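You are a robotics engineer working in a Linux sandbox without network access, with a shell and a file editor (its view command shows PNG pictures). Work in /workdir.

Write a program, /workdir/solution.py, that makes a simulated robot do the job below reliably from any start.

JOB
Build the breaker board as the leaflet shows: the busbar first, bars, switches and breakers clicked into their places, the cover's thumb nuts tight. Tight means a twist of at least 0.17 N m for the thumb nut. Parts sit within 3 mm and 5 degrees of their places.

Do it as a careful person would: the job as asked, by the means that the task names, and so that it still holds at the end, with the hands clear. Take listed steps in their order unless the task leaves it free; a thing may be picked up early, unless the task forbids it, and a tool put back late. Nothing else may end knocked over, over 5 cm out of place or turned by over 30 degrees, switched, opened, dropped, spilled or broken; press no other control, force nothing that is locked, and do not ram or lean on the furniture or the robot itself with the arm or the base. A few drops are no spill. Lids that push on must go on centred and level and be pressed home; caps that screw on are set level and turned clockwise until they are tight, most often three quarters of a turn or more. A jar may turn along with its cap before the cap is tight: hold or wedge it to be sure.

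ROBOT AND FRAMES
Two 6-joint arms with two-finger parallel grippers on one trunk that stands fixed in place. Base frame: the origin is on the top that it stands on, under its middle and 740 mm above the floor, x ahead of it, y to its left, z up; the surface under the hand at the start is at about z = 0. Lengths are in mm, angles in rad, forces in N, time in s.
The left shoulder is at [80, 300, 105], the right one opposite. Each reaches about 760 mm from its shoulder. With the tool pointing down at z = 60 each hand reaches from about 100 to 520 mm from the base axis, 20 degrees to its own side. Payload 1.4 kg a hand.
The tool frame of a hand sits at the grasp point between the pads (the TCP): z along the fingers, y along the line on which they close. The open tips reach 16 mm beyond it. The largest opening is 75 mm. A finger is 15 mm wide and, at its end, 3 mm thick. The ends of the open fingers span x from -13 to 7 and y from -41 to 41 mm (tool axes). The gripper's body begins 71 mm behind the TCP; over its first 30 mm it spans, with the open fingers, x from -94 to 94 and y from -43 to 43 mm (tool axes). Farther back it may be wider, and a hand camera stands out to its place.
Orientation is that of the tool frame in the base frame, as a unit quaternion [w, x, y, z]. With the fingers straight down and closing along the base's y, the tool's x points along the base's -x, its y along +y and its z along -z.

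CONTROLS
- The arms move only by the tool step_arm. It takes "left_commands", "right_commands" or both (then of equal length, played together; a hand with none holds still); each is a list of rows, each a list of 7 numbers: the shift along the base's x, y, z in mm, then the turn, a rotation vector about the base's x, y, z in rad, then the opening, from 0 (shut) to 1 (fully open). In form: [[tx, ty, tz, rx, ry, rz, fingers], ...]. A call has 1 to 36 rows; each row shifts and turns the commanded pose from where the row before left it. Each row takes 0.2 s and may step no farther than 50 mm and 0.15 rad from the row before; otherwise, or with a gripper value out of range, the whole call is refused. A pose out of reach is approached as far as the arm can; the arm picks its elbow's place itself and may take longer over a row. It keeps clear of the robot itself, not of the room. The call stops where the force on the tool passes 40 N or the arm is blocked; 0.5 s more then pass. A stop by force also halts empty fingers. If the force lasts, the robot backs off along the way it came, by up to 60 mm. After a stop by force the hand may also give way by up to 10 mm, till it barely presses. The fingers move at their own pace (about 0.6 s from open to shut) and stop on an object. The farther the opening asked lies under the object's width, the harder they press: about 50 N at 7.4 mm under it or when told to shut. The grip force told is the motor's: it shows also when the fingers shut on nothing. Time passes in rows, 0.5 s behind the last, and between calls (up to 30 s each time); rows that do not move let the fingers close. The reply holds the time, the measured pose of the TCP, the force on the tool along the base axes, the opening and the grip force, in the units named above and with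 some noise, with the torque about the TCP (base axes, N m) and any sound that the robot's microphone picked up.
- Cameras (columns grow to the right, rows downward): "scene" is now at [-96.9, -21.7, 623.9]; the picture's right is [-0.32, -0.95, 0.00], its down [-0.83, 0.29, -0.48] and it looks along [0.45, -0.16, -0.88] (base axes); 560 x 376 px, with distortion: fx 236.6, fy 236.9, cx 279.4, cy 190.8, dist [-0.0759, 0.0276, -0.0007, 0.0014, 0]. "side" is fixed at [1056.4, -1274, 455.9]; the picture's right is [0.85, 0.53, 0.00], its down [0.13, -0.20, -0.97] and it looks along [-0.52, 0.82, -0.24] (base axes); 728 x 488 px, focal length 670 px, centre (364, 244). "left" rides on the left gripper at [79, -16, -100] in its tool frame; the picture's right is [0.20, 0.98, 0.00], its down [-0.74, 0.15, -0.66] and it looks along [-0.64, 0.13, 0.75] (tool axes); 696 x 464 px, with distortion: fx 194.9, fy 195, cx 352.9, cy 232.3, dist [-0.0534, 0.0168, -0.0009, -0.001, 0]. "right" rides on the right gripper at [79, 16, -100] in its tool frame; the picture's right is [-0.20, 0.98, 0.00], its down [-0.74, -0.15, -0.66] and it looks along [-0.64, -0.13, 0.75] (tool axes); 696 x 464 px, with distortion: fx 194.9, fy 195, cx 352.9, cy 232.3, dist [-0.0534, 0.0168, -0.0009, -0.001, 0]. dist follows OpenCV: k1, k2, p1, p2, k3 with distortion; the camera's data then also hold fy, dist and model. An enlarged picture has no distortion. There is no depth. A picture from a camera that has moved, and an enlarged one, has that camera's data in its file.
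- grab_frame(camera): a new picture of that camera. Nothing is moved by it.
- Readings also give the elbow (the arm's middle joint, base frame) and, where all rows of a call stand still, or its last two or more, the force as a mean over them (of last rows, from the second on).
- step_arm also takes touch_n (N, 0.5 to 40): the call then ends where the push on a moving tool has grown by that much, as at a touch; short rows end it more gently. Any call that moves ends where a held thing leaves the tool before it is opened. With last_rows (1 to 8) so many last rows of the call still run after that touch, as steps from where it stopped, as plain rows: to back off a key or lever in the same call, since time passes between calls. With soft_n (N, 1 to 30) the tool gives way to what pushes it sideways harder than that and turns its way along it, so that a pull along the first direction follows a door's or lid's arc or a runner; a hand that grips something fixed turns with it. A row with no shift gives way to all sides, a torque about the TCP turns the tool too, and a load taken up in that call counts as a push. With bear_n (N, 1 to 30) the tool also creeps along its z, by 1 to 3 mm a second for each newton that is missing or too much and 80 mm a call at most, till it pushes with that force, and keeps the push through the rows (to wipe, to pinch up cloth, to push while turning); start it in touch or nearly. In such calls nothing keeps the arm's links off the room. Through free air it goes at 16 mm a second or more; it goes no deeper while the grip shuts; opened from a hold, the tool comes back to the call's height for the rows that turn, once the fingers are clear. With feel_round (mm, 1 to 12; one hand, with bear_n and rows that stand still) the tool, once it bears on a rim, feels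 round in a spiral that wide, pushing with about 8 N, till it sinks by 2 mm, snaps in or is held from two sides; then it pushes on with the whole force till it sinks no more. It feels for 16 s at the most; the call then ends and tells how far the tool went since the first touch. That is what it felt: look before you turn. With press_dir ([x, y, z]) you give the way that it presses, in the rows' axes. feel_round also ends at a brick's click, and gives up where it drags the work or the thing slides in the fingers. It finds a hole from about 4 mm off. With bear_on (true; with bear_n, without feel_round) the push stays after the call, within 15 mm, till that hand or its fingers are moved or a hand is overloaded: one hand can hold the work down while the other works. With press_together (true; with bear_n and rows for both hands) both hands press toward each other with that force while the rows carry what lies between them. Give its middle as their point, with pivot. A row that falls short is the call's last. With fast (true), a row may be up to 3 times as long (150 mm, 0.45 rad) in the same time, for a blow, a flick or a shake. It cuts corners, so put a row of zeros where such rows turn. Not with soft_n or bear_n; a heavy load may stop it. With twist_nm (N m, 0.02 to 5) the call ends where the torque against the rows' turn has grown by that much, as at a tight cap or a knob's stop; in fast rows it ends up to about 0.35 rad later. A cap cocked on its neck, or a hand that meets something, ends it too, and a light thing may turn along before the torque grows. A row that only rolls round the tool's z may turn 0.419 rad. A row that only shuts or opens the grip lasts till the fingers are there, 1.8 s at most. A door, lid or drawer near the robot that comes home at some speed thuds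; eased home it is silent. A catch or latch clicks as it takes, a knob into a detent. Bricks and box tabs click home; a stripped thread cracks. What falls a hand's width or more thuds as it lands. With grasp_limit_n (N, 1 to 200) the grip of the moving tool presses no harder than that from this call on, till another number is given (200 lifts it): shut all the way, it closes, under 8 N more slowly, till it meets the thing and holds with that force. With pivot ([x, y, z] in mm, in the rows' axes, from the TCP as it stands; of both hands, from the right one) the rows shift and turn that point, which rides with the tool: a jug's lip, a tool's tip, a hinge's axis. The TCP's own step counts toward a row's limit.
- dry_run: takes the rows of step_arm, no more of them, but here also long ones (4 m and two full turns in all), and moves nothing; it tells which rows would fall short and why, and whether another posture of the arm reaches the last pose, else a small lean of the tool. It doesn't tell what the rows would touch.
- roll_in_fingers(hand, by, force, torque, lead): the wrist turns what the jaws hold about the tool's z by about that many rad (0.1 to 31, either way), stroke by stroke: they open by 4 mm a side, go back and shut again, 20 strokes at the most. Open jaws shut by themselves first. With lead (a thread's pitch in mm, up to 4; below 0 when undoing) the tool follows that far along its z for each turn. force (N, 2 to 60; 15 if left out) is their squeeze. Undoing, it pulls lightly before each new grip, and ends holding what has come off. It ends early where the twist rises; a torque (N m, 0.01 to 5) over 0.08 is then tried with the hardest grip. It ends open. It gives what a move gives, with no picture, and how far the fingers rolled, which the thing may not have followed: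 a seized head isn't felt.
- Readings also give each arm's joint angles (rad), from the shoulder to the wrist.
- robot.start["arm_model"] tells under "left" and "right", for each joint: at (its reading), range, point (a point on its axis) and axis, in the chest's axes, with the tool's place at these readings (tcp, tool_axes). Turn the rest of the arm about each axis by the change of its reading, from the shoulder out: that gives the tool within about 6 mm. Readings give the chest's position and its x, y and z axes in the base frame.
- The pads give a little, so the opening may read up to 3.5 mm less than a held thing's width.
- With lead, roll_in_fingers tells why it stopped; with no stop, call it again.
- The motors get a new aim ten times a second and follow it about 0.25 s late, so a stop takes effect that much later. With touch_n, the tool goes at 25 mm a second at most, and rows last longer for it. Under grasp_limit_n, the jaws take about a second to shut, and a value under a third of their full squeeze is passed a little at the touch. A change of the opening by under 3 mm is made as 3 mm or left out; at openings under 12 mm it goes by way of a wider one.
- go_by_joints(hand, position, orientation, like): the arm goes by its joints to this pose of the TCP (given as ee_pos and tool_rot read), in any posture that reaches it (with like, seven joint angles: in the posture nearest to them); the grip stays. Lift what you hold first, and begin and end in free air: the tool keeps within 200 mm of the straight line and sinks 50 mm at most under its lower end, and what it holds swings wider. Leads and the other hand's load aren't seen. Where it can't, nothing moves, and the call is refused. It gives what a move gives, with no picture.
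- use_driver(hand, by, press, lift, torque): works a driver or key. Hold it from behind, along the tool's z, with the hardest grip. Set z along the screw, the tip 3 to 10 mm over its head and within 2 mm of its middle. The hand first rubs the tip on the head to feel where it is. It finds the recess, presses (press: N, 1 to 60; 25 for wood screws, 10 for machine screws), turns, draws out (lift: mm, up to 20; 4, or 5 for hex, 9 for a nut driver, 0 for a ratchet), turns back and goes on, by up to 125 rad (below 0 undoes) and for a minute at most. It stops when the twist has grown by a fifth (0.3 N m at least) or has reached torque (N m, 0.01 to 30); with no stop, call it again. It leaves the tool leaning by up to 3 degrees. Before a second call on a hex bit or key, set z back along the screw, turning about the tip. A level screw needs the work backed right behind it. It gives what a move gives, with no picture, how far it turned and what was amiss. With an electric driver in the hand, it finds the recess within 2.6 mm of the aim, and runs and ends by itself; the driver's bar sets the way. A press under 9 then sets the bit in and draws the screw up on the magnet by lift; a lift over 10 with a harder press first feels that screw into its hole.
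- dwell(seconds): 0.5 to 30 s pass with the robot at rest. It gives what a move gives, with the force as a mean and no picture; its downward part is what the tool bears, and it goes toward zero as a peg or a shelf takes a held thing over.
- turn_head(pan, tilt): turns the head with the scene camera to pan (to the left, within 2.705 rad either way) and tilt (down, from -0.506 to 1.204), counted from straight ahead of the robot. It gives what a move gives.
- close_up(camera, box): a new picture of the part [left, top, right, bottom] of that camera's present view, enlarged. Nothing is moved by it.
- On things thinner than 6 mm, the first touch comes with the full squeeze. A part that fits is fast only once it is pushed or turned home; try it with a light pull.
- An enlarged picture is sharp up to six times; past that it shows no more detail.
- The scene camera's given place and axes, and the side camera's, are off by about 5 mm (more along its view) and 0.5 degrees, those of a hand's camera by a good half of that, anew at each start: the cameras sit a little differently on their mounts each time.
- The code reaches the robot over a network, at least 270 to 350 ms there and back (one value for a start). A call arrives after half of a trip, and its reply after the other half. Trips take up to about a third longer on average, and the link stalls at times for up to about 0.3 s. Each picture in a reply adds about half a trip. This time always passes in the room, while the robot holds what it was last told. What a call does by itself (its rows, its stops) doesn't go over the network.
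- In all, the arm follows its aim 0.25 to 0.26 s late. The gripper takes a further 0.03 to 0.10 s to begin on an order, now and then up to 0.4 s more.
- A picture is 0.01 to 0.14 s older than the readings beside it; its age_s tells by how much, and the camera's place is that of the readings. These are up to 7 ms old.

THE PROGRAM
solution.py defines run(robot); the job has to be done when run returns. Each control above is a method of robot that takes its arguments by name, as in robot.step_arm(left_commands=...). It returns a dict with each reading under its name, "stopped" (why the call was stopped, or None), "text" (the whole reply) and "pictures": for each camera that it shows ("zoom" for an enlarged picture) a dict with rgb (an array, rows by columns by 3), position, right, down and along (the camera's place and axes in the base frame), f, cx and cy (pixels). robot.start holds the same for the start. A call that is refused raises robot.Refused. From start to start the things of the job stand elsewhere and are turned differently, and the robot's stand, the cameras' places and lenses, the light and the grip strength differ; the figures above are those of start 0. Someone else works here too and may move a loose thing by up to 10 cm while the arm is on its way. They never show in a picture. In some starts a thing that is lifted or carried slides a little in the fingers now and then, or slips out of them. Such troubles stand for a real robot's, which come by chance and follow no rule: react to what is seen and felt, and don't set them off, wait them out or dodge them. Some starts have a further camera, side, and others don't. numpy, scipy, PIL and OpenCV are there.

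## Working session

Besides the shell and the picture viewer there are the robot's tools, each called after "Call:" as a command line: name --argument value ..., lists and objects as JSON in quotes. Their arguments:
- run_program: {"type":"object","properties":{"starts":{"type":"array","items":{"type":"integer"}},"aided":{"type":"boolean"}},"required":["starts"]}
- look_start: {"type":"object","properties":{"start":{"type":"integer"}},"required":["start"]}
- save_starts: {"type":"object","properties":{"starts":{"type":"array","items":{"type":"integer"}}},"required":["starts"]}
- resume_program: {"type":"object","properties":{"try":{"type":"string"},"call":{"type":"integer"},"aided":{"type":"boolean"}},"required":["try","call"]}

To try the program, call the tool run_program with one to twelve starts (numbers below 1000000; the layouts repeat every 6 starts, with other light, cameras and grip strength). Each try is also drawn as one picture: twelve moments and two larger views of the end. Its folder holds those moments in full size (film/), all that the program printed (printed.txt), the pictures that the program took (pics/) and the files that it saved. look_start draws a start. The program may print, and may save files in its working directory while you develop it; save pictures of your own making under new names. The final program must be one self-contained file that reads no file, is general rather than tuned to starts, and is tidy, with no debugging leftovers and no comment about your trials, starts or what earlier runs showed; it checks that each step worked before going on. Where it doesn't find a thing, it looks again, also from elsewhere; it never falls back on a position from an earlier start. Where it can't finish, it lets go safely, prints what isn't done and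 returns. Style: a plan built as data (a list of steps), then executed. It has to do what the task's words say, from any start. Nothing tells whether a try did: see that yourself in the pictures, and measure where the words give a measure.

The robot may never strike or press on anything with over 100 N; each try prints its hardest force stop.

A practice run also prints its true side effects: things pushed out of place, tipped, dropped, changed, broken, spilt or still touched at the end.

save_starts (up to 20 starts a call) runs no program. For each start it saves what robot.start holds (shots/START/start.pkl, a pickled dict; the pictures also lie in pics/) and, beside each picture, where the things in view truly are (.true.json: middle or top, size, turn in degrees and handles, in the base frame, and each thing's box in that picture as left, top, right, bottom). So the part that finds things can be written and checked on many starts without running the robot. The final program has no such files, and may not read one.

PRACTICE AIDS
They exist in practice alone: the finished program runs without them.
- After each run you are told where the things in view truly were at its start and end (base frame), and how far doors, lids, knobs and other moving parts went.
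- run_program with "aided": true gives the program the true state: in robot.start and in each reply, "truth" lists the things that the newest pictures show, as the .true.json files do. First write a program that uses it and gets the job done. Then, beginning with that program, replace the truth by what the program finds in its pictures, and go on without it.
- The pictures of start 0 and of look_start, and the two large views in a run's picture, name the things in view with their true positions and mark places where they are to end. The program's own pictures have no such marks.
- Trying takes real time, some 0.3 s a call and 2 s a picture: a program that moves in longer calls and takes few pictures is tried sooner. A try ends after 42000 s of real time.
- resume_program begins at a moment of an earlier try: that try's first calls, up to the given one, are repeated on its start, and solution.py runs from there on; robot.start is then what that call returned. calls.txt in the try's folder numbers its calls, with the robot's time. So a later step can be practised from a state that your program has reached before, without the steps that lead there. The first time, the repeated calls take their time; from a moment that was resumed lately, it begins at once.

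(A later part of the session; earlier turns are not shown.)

```bash
cd /workdir && ls && wc -l src/* && cat mk
```

```text
__pycache__
bench.py
board.pkl
board2.pkl
board3.pkl
cal.pkl
dev.py
dump.py
exp
found12.pkl
found13.pkl
found14.pkl
found15.pkl
found16.pkl
found17.pkl
fr.npy
fr.py
fr2.py
kin_test.py
lg
mk
models_dev.py
mont.py
o1.txt
o2.txt
orbit.pkl
pics
runs
shots
show.py
solution.py
src
src_bak1
src_bak2
src_old
start0
stats.py
sub.py
t.py
t2.py
t3.py
test_find.py
test_plan.py
  132 src/a_geom.py
  144 src/b_shape.py
  111 src/c_models.py
   91 src/cc_kinds.py
  252 src/d_view.py
  108 src/dd_find.py
  276 src/e_arm.py
  204 src/f_world.py
  203 src/g_plan.py
  279 src/h_hand.py
  140 src/i_job.py
 1940 total
#!/bin/bash
# ./mk [extra files]: dev build.  ./mk final: tidy build
cd /workdir; S="src/a_geom.py src/b_shape.py src/c_models.py src/cc_kinds.py src/d_view.py src/dd_find.py src/e_arm.py src/f_world.py src/g_plan.py src/h_hand.py src/i_job.py"
if [ "$1" = final ]; then cat $S | grep -v '#DBG' > solution.py; else cat $S exp/harness.py "$@" > solution.py; fi
python3 -m py_compile solution.py
```

```bash
cd /workdir && cat src/a_geom.py src/b_shape.py src/c_models.py src/cc_kinds.py
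```

```text
import collections
import functools
import itertools
import math
import re

import cv2
import numpy as np
from scipy.spatial import ConvexHull
from scipy.spatial.transform import Rotation


# ---------------------------------------------------------------- geometry

def vec(*values):
    return np.array(values, float)


def unit(v):
    return v / np.linalg.norm(v)


def rot(rotvec):
    return cv2.Rodrigues(np.asarray(rotvec, float).reshape(3, 1))[0]


def rotvec_of(R):
    return Rotation.from_matrix(R).as_rotvec()


def pose(R=None, p=(0, 0, 0)):
    T = np.eye(4)
    if R is not None:
        T[:3, :3] = R
    T[:3, 3] = p
    return T


def shift(x, y, z):
    return pose(None, (x, y, z))


def turn(x, y, z):
    return pose(rot((x, y, z)))


def flat_pose(x, y, yaw, z=0.0):
    return pose(rot((0, 0, yaw)), (x, y, z))


def inv(T):
    return pose(T[:3, :3].T, -T[:3, :3].T @ T[:3, 3])


def apply(T, points):
    return np.asarray(points, float) @ T[:3, :3].T + T[:3, 3]


def yaw_of(T):
    return math.atan2(T[1, 0], T[0, 0])


def gap(A, B):
    """The shift and the turn (base axes) that take pose A to pose B."""
    return B[:3, 3] - A[:3, 3], rotvec_of(B[:3, :3] @ A[:3, :3].T)


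def between(A, B, share):
    d, w = gap(A, B)
    return pose(rot(w * share) @ A[:3, :3], A[:3, 3] + d * share)


def moved(T, d, w=(0, 0, 0)):
    return pose(rot(w) @ T[:3, :3], T[:3, 3] + np.asarray(d, float))


class Chain:
    """The six joints of one arm, from the model that the robot gives at the start."""

    USED = [0, 1, 3, 4, 5, 6]

    def __init__(self, model, chest):
        take = lambda key: np.array(model[key], float)[self.USED]
        self.at, self.limits = take('at'), take('range')
        self.points = take('point') + chest
        self.axes = np.array([unit(a) for a in take('axis')])
        u, _, vt = np.linalg.svd(np.array(model['tool_axes'], float).T)
        self.tool = pose(u @ vt, np.array(model['tcp']) + chest)

    def links(self, q):
        """The tool's pose, and each joint's point and axis, at the angles q."""
        R, p = np.eye(3), np.zeros(3)
        points, axes = np.empty((6, 3)), np.empty((6, 3))
        for i in range(6):
            points[i], axes[i] = R @ self.points[i] + p, R @ self.axes[i]
            R = R @ rot(self.axes[i] * (q[i] - self.at[i]))
            p = points[i] - R @ self.points[i]
        return pose(R, p) @ self.tool, points, axes

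    def forward(self, q):
        return self.links(q)[0]

    def jacobian(self, q):
        T, points, axes = self.links(q)
        return T, np.vstack([np.cross(axes, T[:3, 3] - points).T, axes.T])

    def inverse(self, goal, q=None):
        """Joint angles for a pose, whatever the limits; None where it is too far."""
        if q is None:
            d = goal[:3, 3] - self.points[0]
            q = self.at.copy()
            q[0] = math.atan2(d[1], d[0]) * self.axes[0][2]
            q[5] += rotvec_of(self.forward(q)[:3, :3].T @ goal[:3, :3])[2] * -self.axes[5][2]
        q = np.array(q, float)
        scale = vec(1, 1, 1, 200, 200, 200)
        for _ in range(40):
            T, J = self.jacobian(q)
            miss = np.concatenate(gap(T, goal)) * scale
            if np.abs(miss).max() < 0.02:
                q[5] = (q[5] + math.pi) % math.tau - math.pi
                return q
            J = J * scale[:, None]
            step = np.linalg.solve(J.T @ J + 25 * np.eye(6), J.T @ miss)
            q += step * min(1.0, 0.4 / np.abs(step).max())
        return None

    def room(self, q):
        """How far the angles q are from the nearest joint limit; a nearly straight elbow has little left to give."""
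        if q is None:
            return -1.0
        low, high = q - self.limits[:, 0], self.limits[:, 1] - q
        return float(min(low.min(), high.min(), 0.4 * low[2] ** 2))


# ---------------------------------------------------------------- shapes

TABLE = (100, 121, 140)


class Solid:
    """A convex piece: its planes, and its edges with the normals of the faces that meet there."""

    def __init__(self, corners, colour, bevel=0.0):
        self.corners, self.bevel = np.array(corners, float), bevel
        self.colour = (*colour, 0.66)[:4]           # red, green, blue and how light its upright faces are
        self.span = None
        hull = ConvexHull(self.corners)
        _, first = np.unique(hull.equations.round(4) + 0.0, axis=0, return_index=True)
        self.planes = hull.equations[first]
        self.edges = {}
        for i, face in enumerate(hull.simplices):
            for k, j in enumerate(hull.neighbors[i]):
                n1, n2 = hull.equations[i, :3], hull.equations[j, :3]
                if n1 @ n2 < 0.9999:
                    self.edges[tuple(sorted(np.delete(face, k)))] = (n1, n2)

    def shifted(self, by):
        other = Solid(self.corners + by, self.colour, self.bevel)
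        other.span = None if self.span is None else self.span + by
        return other

    def edge_points(self, spacing):
        """Rows of point, direction, the two normals and the bevel."""
        rows = []
        for (i, j), (n1, n2) in sorted(self.edges.items()):
            a, b = self.corners[i], self.corners[j]
            length = np.linalg.norm(b - a)
            if length > 1.2:
                count = max(1, round(length / spacing))
                rest = [*(b - a) / length, *n1, *n2, self.bevel]
                rows += [[*(a + (b - a) * (k + 0.5) / count), *rest] for k in range(count)]
        return rows


def box(x, y, z, colour, bevel=0.0):
    """A block by its spans along x, y and z; a single number is a half width."""
    spans = [(-s, s) if np.isscalar(s) else sorted(s) for s in (x, y, z)]
    solid = Solid([(a, b, c) for a in spans[0] for b in spans[1] for c in spans[2]], colour, bevel)
    solid.span = np.array(spans, float).T
    return solid


def rod(x, y, radius, z, colour, sides=12):
    """An upright cylinder."""
    angles = np.arange(sides) * math.tau / sides
    return Solid([(x + radius * math.cos(a), y + radius * math.sin(a), h) for a in angles for h in z], colour)


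class Shape:
    """A rigid thing made of convex pieces, with points along all of its edges."""

    def __init__(self, solids, spacing):
        self.solids, boxes = solids, [s for s in solids if s.span is not None]
        self.spacing = spacing
        self.hulls = [s for s in solids if s.span is None]
        self.boxes = np.array([s.span for s in boxes]).reshape(-1, 2, 3)
        self.colours = np.array([s.colour for s in boxes + self.hulls], float)
        self.edges = np.array([row for s in solids for row in s.edge_points(spacing)])
        corners = np.concatenate([s.corners for s in solids])
        points = np.concatenate([corners, self.edges[:, :3]])
        self.skin = points[np.unique((points / 4).round(), axis=0, return_index=True)[1]]
        self.low, self.high = corners.min(0), corners.max(0)
        self.middle = (self.low + self.high) / 2
        self.radius = np.linalg.norm(self.high - self.low) / 2

    def outline(self, eye):
        """Sharp corners, seen points and directions of the edges that face an eye at this place."""
        p, along, n1, n2, bevel = np.split(self.edges, [3, 6, 9, 12], axis=1)
        f1, f2 = (((eye - p) * n).sum(1, keepdims=True) for n in (n1, n2))
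        out = np.where((f1 > 0) & (f2 > 0), n1 + n2, np.abs(f2) * n1 + np.abs(f1) * n2)
        out /= np.linalg.norm(out, axis=1, keepdims=True) + 1e-9
        facing = ((f1 > 0) | (f2 > 0))[:, 0]
        return p[facing], (p + bevel * (out - n1 - n2))[facing], along[facing]

    def cast(self, eye, rays):
        """For each ray: how far it goes, and the colour and the normal that it meets."""
        rays = np.where(np.abs(rays) < 1e-9, 1e-9, rays)
        reach, which = np.full(len(rays), np.inf), np.zeros(len(rays), int)
        normal, rows = np.zeros((len(rays), 3)), np.arange(len(rays))
        if len(self.boxes):
            a, b = ((self.boxes[None, :, k] - eye) / rays[:, None] for k in (0, 1))
            entry = np.minimum(a, b)
            near, far = entry.max(2), np.maximum(a, b).min(2)
            near[(near > far) | (near < 0)] = np.inf
            which = near.argmin(1)
            reach = near[rows, which]
            face = entry[rows, which].argmax(1)
            normal[rows, face] = -np.sign(rays[rows, face])
        for k, hull in enumerate(self.hulls):
            rate = rays @ hull.planes[:, :3].T + 1e-12
            cross = -(hull.planes[:, :3] @ eye + hull.planes[:, 3]) / rate
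            entry = np.where(rate < 0, cross, -np.inf)
            near, far = entry.max(1), np.where(rate > 0, cross, np.inf).min(1)
            hit = (near > 0) & (near < far) & (near < reach)
            reach[hit], which[hit] = near[hit], len(self.boxes) + k
            normal[hit] = hull.planes[entry[hit].argmax(1), :3]
        return reach, self.colours[which], normal

    def distance(self, points):
        """Roughly how far points of its own frame are from the shape; below 0 inside."""
        least = np.full(len(points), np.inf)
        if len(self.boxes):
            out = np.maximum(self.boxes[None, :, 0] - points[:, None], points[:, None] - self.boxes[None, :, 1])
            least = (np.linalg.norm(np.maximum(out, 0), axis=2) + np.minimum(out.max(2), 0)).min(1)
        for hull in self.hulls:
            least = np.minimum(least, (points @ hull.planes[:, :3].T + hull.planes[:, 3]).max(1))
        return least


def cast(bodies, eye, rays):
    """Distance, shaded colour, normal and body (-1: the table) that each ray meets."""
    reach = np.full(len(rays), 5000.0)
    colour = np.tile(vec(*TABLE, 1), (len(rays), 1))
    normal = np.tile(vec(0, 0, 1), (len(rays), 1))
    owner = np.full(len(rays), -1)
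    for k, (shape, T) in enumerate(bodies):
        to_middle = apply(T, shape.middle) - eye
        near = np.flatnonzero(to_middle @ to_middle - (rays @ to_middle) ** 2 < shape.radius ** 2)
        if len(near):
            t, c, n = shape.cast(apply(inv(T), eye), rays[near] @ T[:3, :3])
            hit = t < reach[near]
            i = near[hit]
            reach[i], colour[i], normal[i], owner[i] = t[hit], c[hit], n[hit] @ T[:3, :3].T, k
    return reach, colour[:, :3] * (1 - (1 - colour[:, 3:]) * (1 - np.maximum(normal[:, 2:], 0))), normal, owner


def separation(a, A, b, B, enough):
    """The least distance between two posed shapes; anything over 'enough' is as good."""
    if np.linalg.norm(apply(A, a.middle) - apply(B, b.middle)) > a.radius + b.radius + enough:
        return enough
    for one, other, T in ((a, b, inv(B) @ A), (b, a, inv(A) @ B)):
        points = apply(T, one.skin)
        near = ((points > other.low - enough) & (points < other.high + enough)).all(1)
        if near.any():
            enough = min(enough, other.distance(points[near]).min())
    return enough


# ---------------------------------------------------------------- the kit and the robot, in mm

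GREY, DARK, STEEL, SLOT = (170, 170, 165), (85, 85, 90), (135, 135, 130), (60, 60, 60)
WHITE, BLACK, SHADE = (225, 225, 220), (50, 48, 50), (60, 66, 70, 1)
BRASS, COPPER, SCREW = (175, 140, 60, 0.35), (170, 90, 45, 0.4), (200, 200, 205, 0.5)
PAINT = {'black': BLACK, 'orange': (228, 125, 55), 'red': (200, 55, 55),
         'yellow': (230, 195, 45), 'blue': (50, 100, 195), 'green': (55, 150, 80)}
PITCH = 18.0
POST = vec(102, 62)
FINGERTIP = 16.0
NUT_WIDTH = 24.2


def board_shape():
    """x runs along the rail, y towards the holders of the bars, z up from the table."""
    solids = [box(116, 81, (0, 4.3), GREY), box(94, 17, (28.8, 30.2), STEEL), box(91.7, 14.4, (4, 28.8), GREY, 2)]
    for k in range(10):
        x = (k - 4.5) * PITCH
        solids.append(box((x - 5.45, x + 5.45), 2.45, (30.2, 30.25), SLOT))
    for a in (-1, 1):
        x = a * 48
        solids += [box((a * 116.1, a * 113), 81, (0, 22.1), GREY, 1), box(116, (a * 81, a * 77.9), (0, 22.1), GREY, 1),
                   box((a * 116, a * 138), 11.8, (0, 3), GREY), box((a * 90.7, a * 94.2), 17, (30, 41.7), DARK, 0.6),
                   box((x - 41.4, x + 41.4), (54.5, 73.5), (4, 18), DARK, 0.6),
                   box((a * 88.7, a * 91.7), (-43.4, -29.4), (4, 14), DARK, 0.6),
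                   rod(*a * POST, 5.7, (4, 73), WHITE), rod(*a * POST, 3.1, (73, 87), GREY)]
        for b in (-1, 1):
            solids += [box((a * 70, a * 91.7), (-36.4 + b * 7, -36.4 + b * 4.05), (4, 14), DARK, 0.6),
                       box((x + b * 41.4, x + b * 38.4), (54.5, 73.5), (18, 22), DARK, 0.6)]
            solids += [box((x + b * 12, x + b * 41.4), (64 + c * 9.5, 64 + c * 6.5), (18, 22), DARK, 0.6)
                       for c in (-1, 1)]
    return Shape(solids, 3.0)


def module_shape(colour, slots):
    """A switch or a breaker: a white body with a notch for the rail, a coloured nose and a lever."""
    half = slots * PITCH / 2 - 0.3
    lever = PAINT['red'] if colour == 'black' else BLACK
    return Shape([box(half, 42, (4.4, 46), WHITE, 0.5), box(half, (18.5, 42), (0, 6), WHITE, 0.5),
                  box(half, (-42, -18.5), (0, 6), WHITE, 0.5), box(half - 0.07, 22.4, (46, 66.2), PAINT[colour], 0.5),
                  box(half - 3, (-11.4, -4.7), (66.2, 74.1), lever, 1.4)], 2.0)


def bar_shape(colour):
    screws = [rod(k * 28 / 3, 0, 2.7, (18, 19.3), SCREW) for k in range(-3, 4)]
    return Shape([box(38, 6, (0, 12), PAINT[colour], 1), box(34, 3.9, (12, 18), BRASS, 0.3)] + screws, 1.5)


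def busbar_shape():
    teeth = [box((x - 3.9, x + 3.9), 0.95, (14, 20), COPPER) for x in (np.arange(10) - 4.5) * PITCH]
    return Shape([box(88, 3.5, (0, 14), PAINT['orange'], 0.7)] + teeth, 2.0)


def cover_shape():
    solids = [box(39.7, (-54.5, -40.5), (64, 81.5), (105, 105, 105), 1.5)]
    for a in (-1, 1):
        solids += [box(120, (a * 23.25, a * 85), (61, 64), WHITE), box((a * 91.2, a * 120), 85, (61, 64), WHITE),
                   box(120, (a * 82, a * 85), (0.5, 64), WHITE), box((a * 117, a * 120), 85, (0.5, 64), WHITE),
                   box(117, (a * 81.9, a * 82), (0.5, 61), SHADE), box((a * 116.9, a * 117), 82, (0.5, 61), SHADE),
                   rod(*a * POST, 4, (64, 64.05), SLOT)]
    return Shape(solids, 3.0)


def nut_shape():
    """A twelve-sided knob on a collar, with two of its flats across y."""
    angles = (np.arange(12) + 0.5) * math.tau / 12
    ring = lambda radius, z: [(radius * math.cos(a), radius * math.sin(a), z) for a in angles]
    return Shape([Solid(ring(12.38, 4.4) + ring(12.38, 16.7), (55, 57, 62)), rod(0, 0, 7.9, (0, 4.4), (55, 57, 62)),
                  Solid(ring(12.38, 16.7) + ring(11.4, 17.85), (70, 70, 74)),
                  rod(0, 0, 3.3, (17.85, 17.9), (15, 15, 15))], 1.2)


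def leaflet_shape():
    panel = [(x, y + t, z) for x in (-210, 210) for y, z in ((-96, 0), (38, 265)) for t in (0, 3)]
    return Shape([Solid(panel, WHITE), box(210, (-93, 96), (0, 2), GREY)], 8.0)


def stand_shape():
    """The head's pole and the feet of both arms, in the base frame."""
    ring = np.arange(8) * math.tau / 8
    pole = [(x + 22 * math.cos(a), 22 * math.sin(a), z) for x, z in ((0, 60), (-135, 500)) for a in ring]
    solids = [rod(0, 0, 56, (0, 10), GREY), rod(0, 0, 44, (10, 75), BLACK), Solid(pole, BLACK)]
    for y in (-300, 300):
        solids += [rod(60, y, 58, (0, 140), BLACK), box((22, 98), (y - 105, y + 105), (0, 6), BLACK)]
    return Shape(solids, 8.0)


@functools.lru_cache(maxsize=None)
def fingers_shape(opening, spacing=4.0):
    """Both fingers in the tool frame, each by its cross-sections: z, near and far edge, inner and outer face."""
    sections = [(FINGERTIP, 3.9, -4.7, 0, 3.4), (8.4, 5.5, -15.4, 0, 4.2), (-9.4, 5.1, -29.2, 0.2, 7.4),
                (-55, 5.5, -65.3, 3.2, 26.2)]
    solids = []
    for a in (-1, 1):
        rings = [[(x, a * (opening / 2 + y), z)
                  for x, y in ((near, inner), (near, outer), (far, inner + 0.5 * (z < 12)), (far, inner + 2.6))]
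                 for z, near, far, inner, outer in sections]
        solids += [Solid(low + high, (55, 55, 57)) for low, high in zip(rings, rings[1:])]
    return Shape(solids, spacing)


@functools.lru_cache(maxsize=None)
def palm_shape(side):
    """The gripper's body with its camera and the wrist, in the tool frame."""
    y = 16 if side == 'right' else -16
    stalk = [(x, y + b, z + c) for x, z in ((70, -112), (-20, -165)) for b in (-6, 6) for c in (-6, 6)]
    return Shape([box((-94, 7), 48, (-80, -55), BLACK), rod(-44, 0, 32, (-200, -80), BLACK, 8),
                  box((-96, -70), 22, (-120, -80), BLACK), box((62, 96), (y - 17, y + 17), (-118, -84), BLACK),
                  Solid(stalk, BLACK), box((-120, -10), 36, (-275, -135), BLACK)], 6.0)


# ---------------------------------------------------------------- kinds of things and ways to hold them

UP = vec(0, 0, 1)
FINGERS_DOWN = np.diag([-1.0, 1.0, -1.0])


class Grasp:
    """The tool's pose in a thing's frame, from the place of the fingertips and three angles in degrees.

    The tilt is about the line on which the jaws close; a lean sets the jaws askew to the faces.
    """

    def __init__(self, tip, width, yaw, tilt, lean, cost):
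        yaw_, tilt_, lean_ = np.radians((yaw, tilt, lean))
        R = rot((0, 0, yaw_)) @ rot((lean_, 0, 0)) @ rot((0, -tilt_, 0)) @ FINGERS_DOWN
        self.T = pose(R, tip) @ shift(0, 0, -FINGERTIP)
        self.width, self.lean, self.cost = width, lean_, cost


def grasps(tips, width, tilts, yaws=(0,), leans=(0,), cost=0.0):
    """All combinations; the first tilt is the best one."""
    return [Grasp(tip, width, yaw, tilt, lean, cost + abs(tilt - tilts[0]) / 4 + abs(lean) / 2)
            for tip in tips for yaw in yaws for tilt in tilts for lean in leans]


class Kind:
    """A kind of thing.

    sign: its telling colour, the middle and the size of that patch, and the least score of a true match.
    folds: how many turns about its z leave it the same.
    period: the distance at which a pattern on it repeats along x.
    fitting: the grasps with which it can be put into its place; moving: more that serve to shift it.
    pushing: where the fingertips go to press it home when it stands in its place.
    """

    def __init__(self, name, shape, sign, folds=1, fitting=(), moving=(), period=0.0, pushing=None):
        self.name, self.shape, self.folds, self.period, self.pushing = name, shape, folds, period, pushing
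        self.colour, self.patch, self.spread, self.least = sign[0], vec(*sign[1]), sign[2], sign[3]
        self.fitting = sorted(fitting, key=lambda g: g.cost)
        self.moving = sorted([*fitting, *moving], key=lambda g: g.cost)
        self.twins = [turn(0, 0, k * math.tau / folds) for k in range(folds)]


def module_kind(name, colour, slots):
    sign = (PAINT['red'], (0, -8, 71), 9, 0.45) if colour == 'black' else (PAINT[colour], (0, 0, 60), 14, 0.45)
    tilts = (6, 0, 13, 20, 28, -8, 36, 44)
    off_neighbour = lambda tilt: max(-1.5, 9.8 - slots * PITCH / 2 + 16 * math.tan(math.radians(tilt)))
    fitting = [Grasp((off_neighbour(tilt), 0, 50), 44.8, 0, tilt, 0, abs(tilt - 4) / 4)
               for tilt in (4, -3, 10, 15, 20, 28) if off_neighbour(tilt) < 5.5]
    return Kind(name, module_shape(colour, slots), sign, 1, fitting,
                grasps([(-1.5, 0, 50)], 44.8, tilts, cost=0.5) + grasps([(1.5, 0, 50)], 44.8, tilts, (180,), cost=0.5)
                + grasps([(0, 0, 46)], slots * PITCH - 0.7, tilts, (90, -90), cost=1),
                pushing=Grasp((0, 0, 46), 58, 0, 4, 0, 0))


def bar_kind(name, colour, seen_as):
    tilts = (12, 6, 18, 24, 30, 0, 36, 42)
    return Kind(name, bar_shape(colour), (seen_as, (0, 0, 7), 18, 0.08), 2, grasps([(-3, 0, 5)], 12, tilts[:4]),
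                grasps([(-3, 0, 5), (-26, 0, 5), (22, 0, 5)], 12, tilts, cost=1)
                + grasps([(-3, 0, 7), (-26, 0, 7)], 12, tilts, leans=(-12, 12, -22, 22), cost=2), 28 / 3,
                Grasp((0, 0, 19), 0, 0, 10, 0, 0))


def busbar_kind():
    tilts = (10, 4, 16, 22, 28, 34, 40)
    return Kind('busbar', busbar_shape(), ((150, 80, 45), (0, 0, 10), 35, 0.2), 2, grasps([(-3, 0, 4)], 7, tilts[:4]),
                grasps([(-3, 0, 4), (-45, 0, 4), (40, 0, 4)], 7, tilts, cost=1)
                + grasps([(-3, 0, 6), (-45, 0, 6)], 7, tilts, leans=(-12, 12), cost=2), PITCH)


def cover_kind():
    tilts = (18, 24, 30, 36, 42, 48, 54, 60)
    return Kind('cover', cover_shape(), (WHITE, (0, 0, 50), 65, 0.35), 1, grasps([(-3, -47.5, 67.5)], 14, tilts[:3]),
                grasps([(-3, -47.5, 68)], 14, tilts, cost=1) + grasps([(-24, -47.5, 68)], 14, tilts, cost=4)
                + grasps([(3, -47.5, 68)], 14, tilts, (180,), cost=1))


def nut_kind():
    return Kind('thumb nut', nut_shape(), ((40, 42, 48), (0, 0, 11), 9, 0.42), 12,
                grasps([(0, 0, 6)], NUT_WIDTH, (4, 10, 16, 22, 28, 34, 40)))


KINDS = {kind.name: kind for kind in [
    Kind('leaflet', leaflet_shape(), (WHITE, (0, -29, 133), 110, 0.25)),
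    Kind('board', board_shape(), ((135, 135, 135), (0, 0, 12), 60, 0.25)),
    cover_kind(), module_kind('orange safety switch', 'orange', 2), module_kind('black main switch', 'black', 2),
    *(module_kind(colour + ' breaker', colour, 1) for colour in ('red', 'yellow', 'blue', 'green')),
    busbar_kind(), bar_kind('blue neutral bar', 'blue', (40, 75, 140)),
    bar_kind('green earth bar', 'green', (45, 105, 62)), nut_kind()]}
```

```bash
cd /workdir && cat src/d_view.py src/dd_find.py
```

```text
# ---------------------------------------------------------------- pictures

class View:
    """A picture with its camera; the pose T may be a better one than the camera tells."""

    def __init__(self, picture, T=None):
        self.rgb = picture['rgb']
        self.height, self.width = self.rgb.shape[:2]
        self.focal = vec(picture['f'], picture.get('fy', picture['f']))
        self.centre = vec(picture['cx'], picture['cy']) - 0.5
        self.dist = np.array(picture.get('dist', np.zeros(5)), float)
        u, _, vt = np.linalg.svd(np.array([picture[k] for k in ('right', 'down', 'along')]).T)
        self.told = pose(u @ vt, picture['position'])
        self.T = self.told if T is None else T
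        self.smooth = cv2.GaussianBlur(self.rgb.astype(np.float32), (0, 0), 0.7)
        self.hidden = np.zeros((self.height, self.width), np.uint8)

    def project(self, points):
        p = apply(inv(self.T), points)
        z = np.maximum(p[..., 2], 1e-3)
        x, y = p[..., 0] / z, p[..., 1] / z
        if self.dist.any():
            k1, k2, p1, p2, k3 = self.dist
            r2 = np.minimum(x * x + y * y, 6.0)
            radial = 1 + r2 * (k1 + r2 * (k2 + r2 * k3))
            x, y = (x * radial + 2 * p1 * x * y + p2 * (r2 + 2 * x * x),
                    y * radial + 2 * p2 * x * y + p1 * (r2 + 2 * y * y))
        return np.stack([x, y], -1) * self.focal + self.centre

    def towards(self, point, pixel, half):
        """A small square view of the surroundings of a point, with so many mm to a pixel."""
        eye = self.T[:3, 3]
        far, along = np.linalg.norm(point - eye), unit(point - eye)
        right = unit(np.cross(self.T[:3, 1], along))
        axes = np.array([right, np.cross(along, right), along])
        across = (np.mgrid[-half:half, -half:half][::-1].transpose(1, 2, 0) + 0.5) * pixel
        pixels = self.project(point + across @ axes[:2])
        coarser = np.linalg.norm(pixels[half, half + 1] - pixels[half, half])
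        source = cv2.GaussianBlur(self.rgb, (0, 0), 0.4 * coarser) if coarser > 1.3 else self.rgb
        view = View({'rgb': self.sample(pixels, source), 'f': far / pixel, 'cx': half, 'cy': half,
                     'position': eye, **dict(zip(('right', 'down', 'along'), axes))})
        view.hidden = (~self.inside(pixels)).astype(np.uint8)
        return view

    def even_out(self, places):
        """Scales the colours so that the table, which shows at most of these places, has its usual one."""
        pixels = self.project(places)
        gain = TABLE / np.median(self.sample(pixels[self.inside(pixels)][None])[0], axis=0)
        self.rgb, self.smooth = ((image * gain).astype(np.float32) for image in (self.rgb, self.smooth))

    def inside(self, pixels, margin=2):
        ok = (pixels >= margin).all(-1) & (pixels < (self.width - 1 - margin, self.height - 1 - margin)).all(-1)
        at = np.where(ok[..., None], pixels, 0).round().astype(int)
        return ok & (self.hidden[at[..., 1], at[..., 0]] == 0)

    def sample(self, pixels, image=None):
        at = pixels.astype(np.float32)
        return cv2.remap(self.smooth if image is None else image, at[..., 0], at[..., 1],
                         cv2.INTER_LINEAR, borderMode=cv2.BORDER_REPLICATE)


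class Edges:
    """The edges of one body that a view should show, with the colours expected on both sides."""

    def __init__(self, view, shape, T, others=(), most=900):
        eye = view.T[:3, 3]
        corners, local, along = shape.outline(apply(inv(T), eye))
        index = np.flatnonzero(view.inside(view.project(apply(T, local))))
        stride = len(index) // (3 * most) + 1
        index = index[::stride]
        points, along = apply(T, local[index]), along[index] @ T[:3, :3].T
        sight = apply(T, corners[index]) - eye
        far = np.linalg.norm(sight, axis=1)
        across = np.cross(sight / far[:, None], along)
        slant = np.linalg.norm(across, axis=1)
        across /= slant[:, None] + 1e-9
        spread = np.maximum(0.6, far / view.focal[0])
        colours, own, clear = [], [], []
        for sign in (-1, 1):
            rays = sight + across * (sign * spread)[:, None]
            rays /= np.linalg.norm(rays, axis=1, keepdims=True)
            reach, colour, normal, owner = cast([(shape, T), *others], eye, rays)
            off_face = np.abs(((rays * reach[:, None] - sight) * normal).sum(1))
            own.append((owner == 0) & (off_face < 0.5 + spread) & (np.abs(reach - far) < 1 + 15 * spread))
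            clear.append(own[-1] | (reach > far - 1 - 3 * spread))
            colours.append(colour)
        seen = (own[0] | own[1]) & clear[0] & clear[1] & (slant > 0.25)
        c0, c1 = colours
        step = (c1 - c0) / (c1 + c0 + 60).mean(1, keepdims=True)
        contrast = np.linalg.norm(step, axis=1)
        keep = np.flatnonzero(seen & (contrast > 0.07))
        stride, keep = stride * (len(keep) // most + 1), keep[::len(keep) // most + 1]
        self.view, self.index, self.local = view, index[keep], local[index[keep]]
        self.sides = np.stack([c0[keep], c1[keep]], 1)
        self.step = step[keep] / contrast[keep, None]
        self.pixels = view.project(points[keep])
        tangent = view.project(points[keep] + 0.1 * along[keep]) - self.pixels
        length = np.linalg.norm(tangent, axis=1)
        self.weight = np.minimum(1.0, contrast[keep] / 0.25) * np.minimum(1.0, length / 0.1 * shape.spacing * stride / 3)
        self.normal = tangent[:, ::-1] * (1, -1) / length[:, None]
        sideways = ((view.project(points[keep] + 0.1 * across[keep]) - self.pixels) * self.normal).sum(1)
        self.normal *= np.sign(sideways)[:, None]
        self.scale = np.abs(sideways) / 0.1

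    def __len__(self):
        return len(self.local)

    def candidates(self, reach, count=4):
        """Across each edge, the offsets (pixels) and merits of the likeliest steps in colour."""
        offsets = np.arange(-reach - 3, reach + 4, dtype=float)
        line = self.pixels[:, None] + offsets[None, :, None] * self.normal[:, None]
        tangent = self.normal[:, None, ::-1] * (1, -1)
        profile = sum(self.view.sample(line + k * tangent) for k in (-1.5, 0, 1.5)) / 3
        slope = ((profile[:, 2:] - profile[:, :-2]) * self.step[:, None]).sum(2)
        left, mid, right = slope[:, 1:-3], slope[:, 2:-2], slope[:, 3:-1]
        before, after = profile[:, 1:-5], profile[:, 5:-1]
        strength = np.maximum(mid, 0) / ((before + after).mean(2) + 40)
        merit = strength ** 2 / (strength ** 2 + 0.05 ** 2)
        merit *= np.exp(-0.5 * (tint_gap(before, self.sides[:, :1]) + tint_gap(after, self.sides[:, 1:])) / 0.35 ** 2)
        merit *= (mid > left) & (mid >= right) & self.view.inside(line[:, 3:-3])
        place = offsets[3:-3] + 0.5 * (left - right) / np.minimum(left - 2 * mid + right, -1e-6)
        best = np.argsort(-merit, axis=1)[:, :count]
        merit = np.take_along_axis(merit, best, 1)
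        return np.where(merit > 0, np.take_along_axis(place, best, 1), 0), merit

    def jacobian(self, T, about):
        """Pixels across each edge for a shift, and for a turn about a point (base axes)."""
        points = apply(T, self.local)
        here = self.view.project(points)
        rate = np.stack([((self.view.project(points + d) - here) * self.normal).sum(1) / 0.01
                         for d in 0.01 * np.eye(3)], 1)
        return np.hstack([rate, np.cross(points - about, rate)])

    def offset(self, T):
        return ((self.view.project(apply(T, self.local)) - self.pixels) * self.normal).sum(1)


def tint(colours):
    logs = np.log(colours + 25.0)
    return logs - logs.mean(-1, keepdims=True)


def tint_gap(a, b):
    return ((tint(a) - tint(b)) ** 2).sum(-1)


def colour_gap(a, b):
    return tint_gap(a, b) + 0.15 * np.log((a.mean(-1) + 25) / (b.mean(-1) + 25)) ** 2


def likeness(colours, colour):
    """From 0 to 1, how well colours of an evened view match this one."""
    lighter = np.log((colours.mean(-1) + 25) / (np.mean(colour) + 25))
    return np.exp(-0.5 * (tint_gap(colours, vec(*colour)) / 0.2 ** 2 + (lighter / 0.3) ** 2))


def skew(v):
    return np.array([[0, -v[2], v[1]], [v[2], 0, -v[0]], [-v[1], v[0], 0]])


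def doubt(shifts, turns, pivot=(0, 0, 0)):
    """Covariance of a pose from spreads in mm and degrees; it turns about a point this far off."""
    spread = np.diag(np.concatenate([np.ones(3) * shifts, np.radians(np.ones(3) * turns)]))
    spread[:3, 3:] = skew(pivot) @ spread[3:, 3:]
    return spread @ spread.T


class Fit:
    def __init__(self, T, cov, score, count):
        self.T, self.cov, self.score, self.count = T, cov, score, count


def fit_pose(views, shape, prior, cov, others=(), start=None, reaches=(14, 7, 4), most=900):
    """Moves a shape from its likely pose till its edges lie on those in the views."""
    T = prior if start is None else start
    stiff = np.linalg.inv(cov)
    total, score, count = stiff, 0.0, 0
    for reach in reaches:
        sets = [e for e in (Edges(v, shape, T, others, most) for v in views) if len(e) > 3]
        if not sets:
            return Fit(T, cov, 0.0, 0)
        found = [e.candidates(reach) for e in sets]
        place, merit = (np.concatenate([f[k] for f in found]) for k in (0, 1))
        weight = np.concatenate([e.weight for e in sets])
        floor = np.concatenate([np.hypot(0.45, 0.15 * e.scale) for e in sets])
        J = np.concatenate([e.jacobian(T, T[:3, 3]) for e in sets])
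        for width in np.geomspace(reach / 2, reach / 6, 6):
            sigma = np.maximum(width, floor)
            miss = place - np.concatenate([e.offset(T) for e in sets])[:, None]
            like = merit * np.exp(-0.5 * (miss / sigma[:, None]) ** 2)
            share = like / (like.sum(1, keepdims=True) + 0.1)
            w = weight * 0.15 / np.maximum(0.5 * sigma, floor) ** 2
            total = stiff + J.T @ (J * (w * share.sum(1))[:, None])
            pull = J.T @ (w * (share * miss).sum(1)) + stiff @ np.concatenate(gap(T, prior))
            step = np.linalg.solve(total, pull)
            T = moved(T, step[:3], step[3:])
        close = merit * np.exp(-0.5 * (miss / (2 * floor[:, None])) ** 2)
        score, count = float(close.max(1) @ weight / weight.sum()), len(weight)
    return Fit(T, np.linalg.inv(total), score, count)


def search(view, shape, poses, cov, radius, others=(), keep=3):
    """Slides each pose's edges over the picture; returns the best matches as poses."""
    blur = cv2.GaussianBlur(view.smooth, (0, 0), 1.3)
    level = blur.mean(2, keepdims=True) * 2 + 40
    gx, gy = (cv2.Sobel(blur, cv2.CV_32F, a, 1 - a, scale=0.25) / level for a in (1, 0))
    tints = tint(view.smooth).astype(np.float32)
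    steps = np.arange(-radius, radius + 1, 2.0)
    slides = np.stack(np.meshgrid(steps, steps), -1).reshape(-1, 2)
    matches = []
    for T in poses:
        e = Edges(view, shape, T, others, 160)
        if len(e) < 10:
            continue
        at, normal = e.pixels[:, None] + slides, e.normal[:, None]
        slope = view.sample(at, gx) * normal[..., :1] + view.sample(at, gy) * normal[..., 1:]
        strength = np.maximum((slope * e.step[:, None]).sum(2), 0)
        wrong = sum(((view.sample(at + k * normal, tints) - tint(e.sides[:, None, i])) ** 2).sum(2)
                    for i, k in enumerate((-2.5, 2.5)))
        merit = strength / (strength + 0.04) * np.exp(-0.5 * wrong / 0.35 ** 2)
        scores = (e.weight @ merit / e.weight.sum()).reshape(len(steps), -1).astype(np.float32)
        peaks = np.flatnonzero(scores == cv2.dilate(scores, np.ones((5, 5))))
        for i in peaks[np.argsort(-scores.flat[peaks])[:keep]]:
            matches.append((scores.flat[i], T, e, slides[i]))
    results = []
    for _, T, e, slide in sorted(matches, key=lambda m: -m[0])[:keep]:
        J = e.jacobian(T, T[:3, 3])
        step = np.linalg.solve(J.T @ J / 20 + np.linalg.inv(cov), J.T @ (e.normal @ slide) / 20)
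        results.append(moved(T, step[:3], step[3:]))
    return results


def stitched(tiles):
    """One view from enlarged pictures that share their camera's place and axes, evened out in brightness."""
    views = [View(tile) for tile in tiles]
    focal = max(v.focal[0] for v in views)
    ends = np.array([(corner - v.centre) / v.focal * focal for v in views for corner in ((0, 0), (v.width, v.height))])
    centre, (width, height) = -ends.min(0), np.ptp(ends, axis=0).astype(int)
    whole = np.full((height, width, 3), np.nan, np.float32)
    for v in views:
        k = focal / v.focal
        part = cv2.warpAffine(v.rgb.astype(np.float32), np.c_[np.diag(k), centre - k * v.centre], (width, height),
                              borderValue=(np.nan,) * 3)
        ratios = (whole + 1) / (part + 1)
        shared = np.isfinite(ratios).all(2)
        whole = np.where(np.isnan(whole), part * (np.median(ratios[shared], 0) if shared.any() else 1), whole)
    view = View({**tiles[0], 'rgb': np.nan_to_num(whole), 'f': focal, 'fy': focal,
                 'cx': centre[0] + 0.5, 'cy': centre[1] + 0.5})
    view.hidden = cv2.dilate(np.isnan(whole[..., 0]).astype(np.uint8), np.ones((7, 7)))
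    return view


# ---------------------------------------------------------------- finding things on the table

def table_grid(low, high, step, z=0.0):
    x, y = np.meshgrid(*(np.arange(a, b, step) for a, b in zip(low, high)))
    return np.stack([x, y, np.full(x.shape, z)], -1)


def best_first(fits):
    return sorted((f for f in fits if f.count >= 20), key=lambda f: -f.score)


def distinct(poses):
    return [T for k, T in enumerate(poses) if all(np.linalg.norm(gap(T, other)[0]) > 1 for other in poses[:k])]


def rays_over(view, shape, T):
    """Rays spread evenly over the part of a view where a body may show, and the colours found there."""
    eye, middle = view.T[:3, 3], apply(T, shape.middle)
    right = unit(np.cross(middle - eye, view.T[:3, 1]))
    across = np.array([right, unit(np.cross(middle - eye, right))]) * shape.radius
    points = middle + table_grid((-1, -1), (1, 1), 0.025).reshape(-1, 3)[:, :2] @ across
    pixels = view.project(points)
    rays = (points - eye) / np.linalg.norm(points - eye, axis=1, keepdims=True)
    inside = view.inside(pixels)
    return rays[inside], view.sample(pixels[None])[0][inside]


def presence(view, shape, T, others):
    """The share of a body's visible surface that looks more like it than like the table."""
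    rays, found = rays_over(view, shape, T)
    _, colour, _, owner = cast([(shape, T), *others], view.T[:3, 3], rays)
    alike = colour_gap(found, colour) < colour_gap(found, vec(*TABLE))
    return float((alike & (owner == 0)).sum() / ((owner == 0).sum() + 5))


def discord(view, shape, poses, others):
    """For each of a body's poses, the share of the picture thereabouts that would look otherwise than it does."""
    eye = view.T[:3, 3]
    points = np.vstack([apply(T, shape.skin[::len(shape.skin) // 500 + 1]) for T in poses])
    points = points[view.inside(view.project(points))]
    if not len(points):
        return np.zeros(len(poses))
    found, rays = view.sample(view.project(points)[None])[0], points - eye
    rays /= np.linalg.norm(rays, axis=1, keepdims=True)
    expected = (cast([(shape, T), *others], eye, rays)[1] for T in poses)
    return vec(*(np.minimum(1, colour_gap(found, colours) / 0.35 ** 2).mean() for colours in expected))


def way_round(view, shape, T, others):
    """Near 1 if a nearly symmetric body looks as it should at the pose T, near -1 if it is turned half round."""
    rays, found = rays_over(view, shape, T)
    this, other = (cast([(shape, P), *others], view.T[:3, 3], rays) for P in (T, T @ turn(0, 0, math.pi)))
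    seen = (this[3] == 0) | (other[3] == 0)
    if seen.sum() < 50:
        return 0.0
    this, other, found = (np.log(colours[seen] + 25) for colours in (this[1], other[1], found))
    found -= (this + other) / 2
    found -= np.median(found, axis=0)
    return float(2 * (found * (this - other)).sum() / (((this - other) ** 2).sum() + 1))


def seeds(view, kind, height, area, others, count):
    """Places at this height where a patch of the kind's colour stands out."""
    step = max(2.0, kind.spread / 8)
    places = table_grid(*area, step, height)
    pixels = view.project(places)
    liking = (likeness(view.sample(pixels), kind.colour) * view.inside(pixels)).astype(np.float32)
    lit = liking > 0.05
    rays = places[lit] - view.T[:3, 3]
    reach = cast(others, view.T[:3, 3], rays / np.linalg.norm(rays, axis=1, keepdims=True))[0]
    liking[lit] *= reach > np.linalg.norm(rays, axis=1) + 12
    inner, outer = (cv2.GaussianBlur(liking, (0, 0), k * kind.spread / step, borderType=cv2.BORDER_CONSTANT)
                    for k in (1, 2))
    merit = inner - outer
    peaks = np.flatnonzero((merit == cv2.dilate(merit, np.ones((7, 7)))) & (merit > 0.15 * merit.max()) & (merit > 0.005))
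    return places.reshape(-1, 3)[peaks[np.argsort(-merit.flat[peaks])[:count]]]


def spot(view, kind, area, others, rests=(np.eye(4),), count=4):
    """The best fit of the kind at each likely place of an evened view, the best first."""
    shape, fits = kind.shape, []
    cov = doubt((30, 30, 0.5), (0.3, 0.3, 8))
    yaws = np.arange(0, math.tau / kind.folds - 0.1, math.radians(10))
    for seed in seeds(view, kind, apply(rests[0], kind.patch)[2], area, others, count):
        eye = view.T[:3, 3]
        pixel = max(shape.radius / 35, np.linalg.norm(seed - eye) / view.focal[0])
        slide = int(max(8, min(1.2 * kind.spread / pixel, 24)))
        near = view.towards(seed, pixel, int(1.6 * shape.radius / pixel) + slide + 10)
        poses = []
        for rest in rests:
            patch = apply(rest, kind.patch)
            x, y, _ = eye + (seed - eye) * (patch[2] - eye[2]) / (seed[2] - eye[2])
            poses += [flat_pose(x, y, yaw) @ shift(-patch[0], -patch[1], 0) @ rest for yaw in yaws]
        rough = [fit_pose([near], shape, T, cov, others, reaches=(5, 3), most=300).T
                 for T in search(near, shape, poses, cov, slide, others, 4)]
        polish = lambda T: fit_pose([view], shape, T, cov, others, reaches=(7, 4, 3), most=500)
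        fine = best_first(map(polish, rough))
        if fine and kind.folds == 1:
            both = best_first([fine[0], polish(fine[0].T @ turn(0, 0, math.pi))])
            fine = sorted(both, key=lambda f: -f.score - 0.2 * way_round(view, shape, f.T, others))
        for fit in fine[:1]:
            fit = polish(polish(fit.T).T)
            fit.score *= min(1.0, presence(view, shape, fit.T, others) / 0.55)
            if all(separation(shape, fit.T, *other, 0) > -6 for other in others):
                fits.append(fit)
    return best_first(fits)
```

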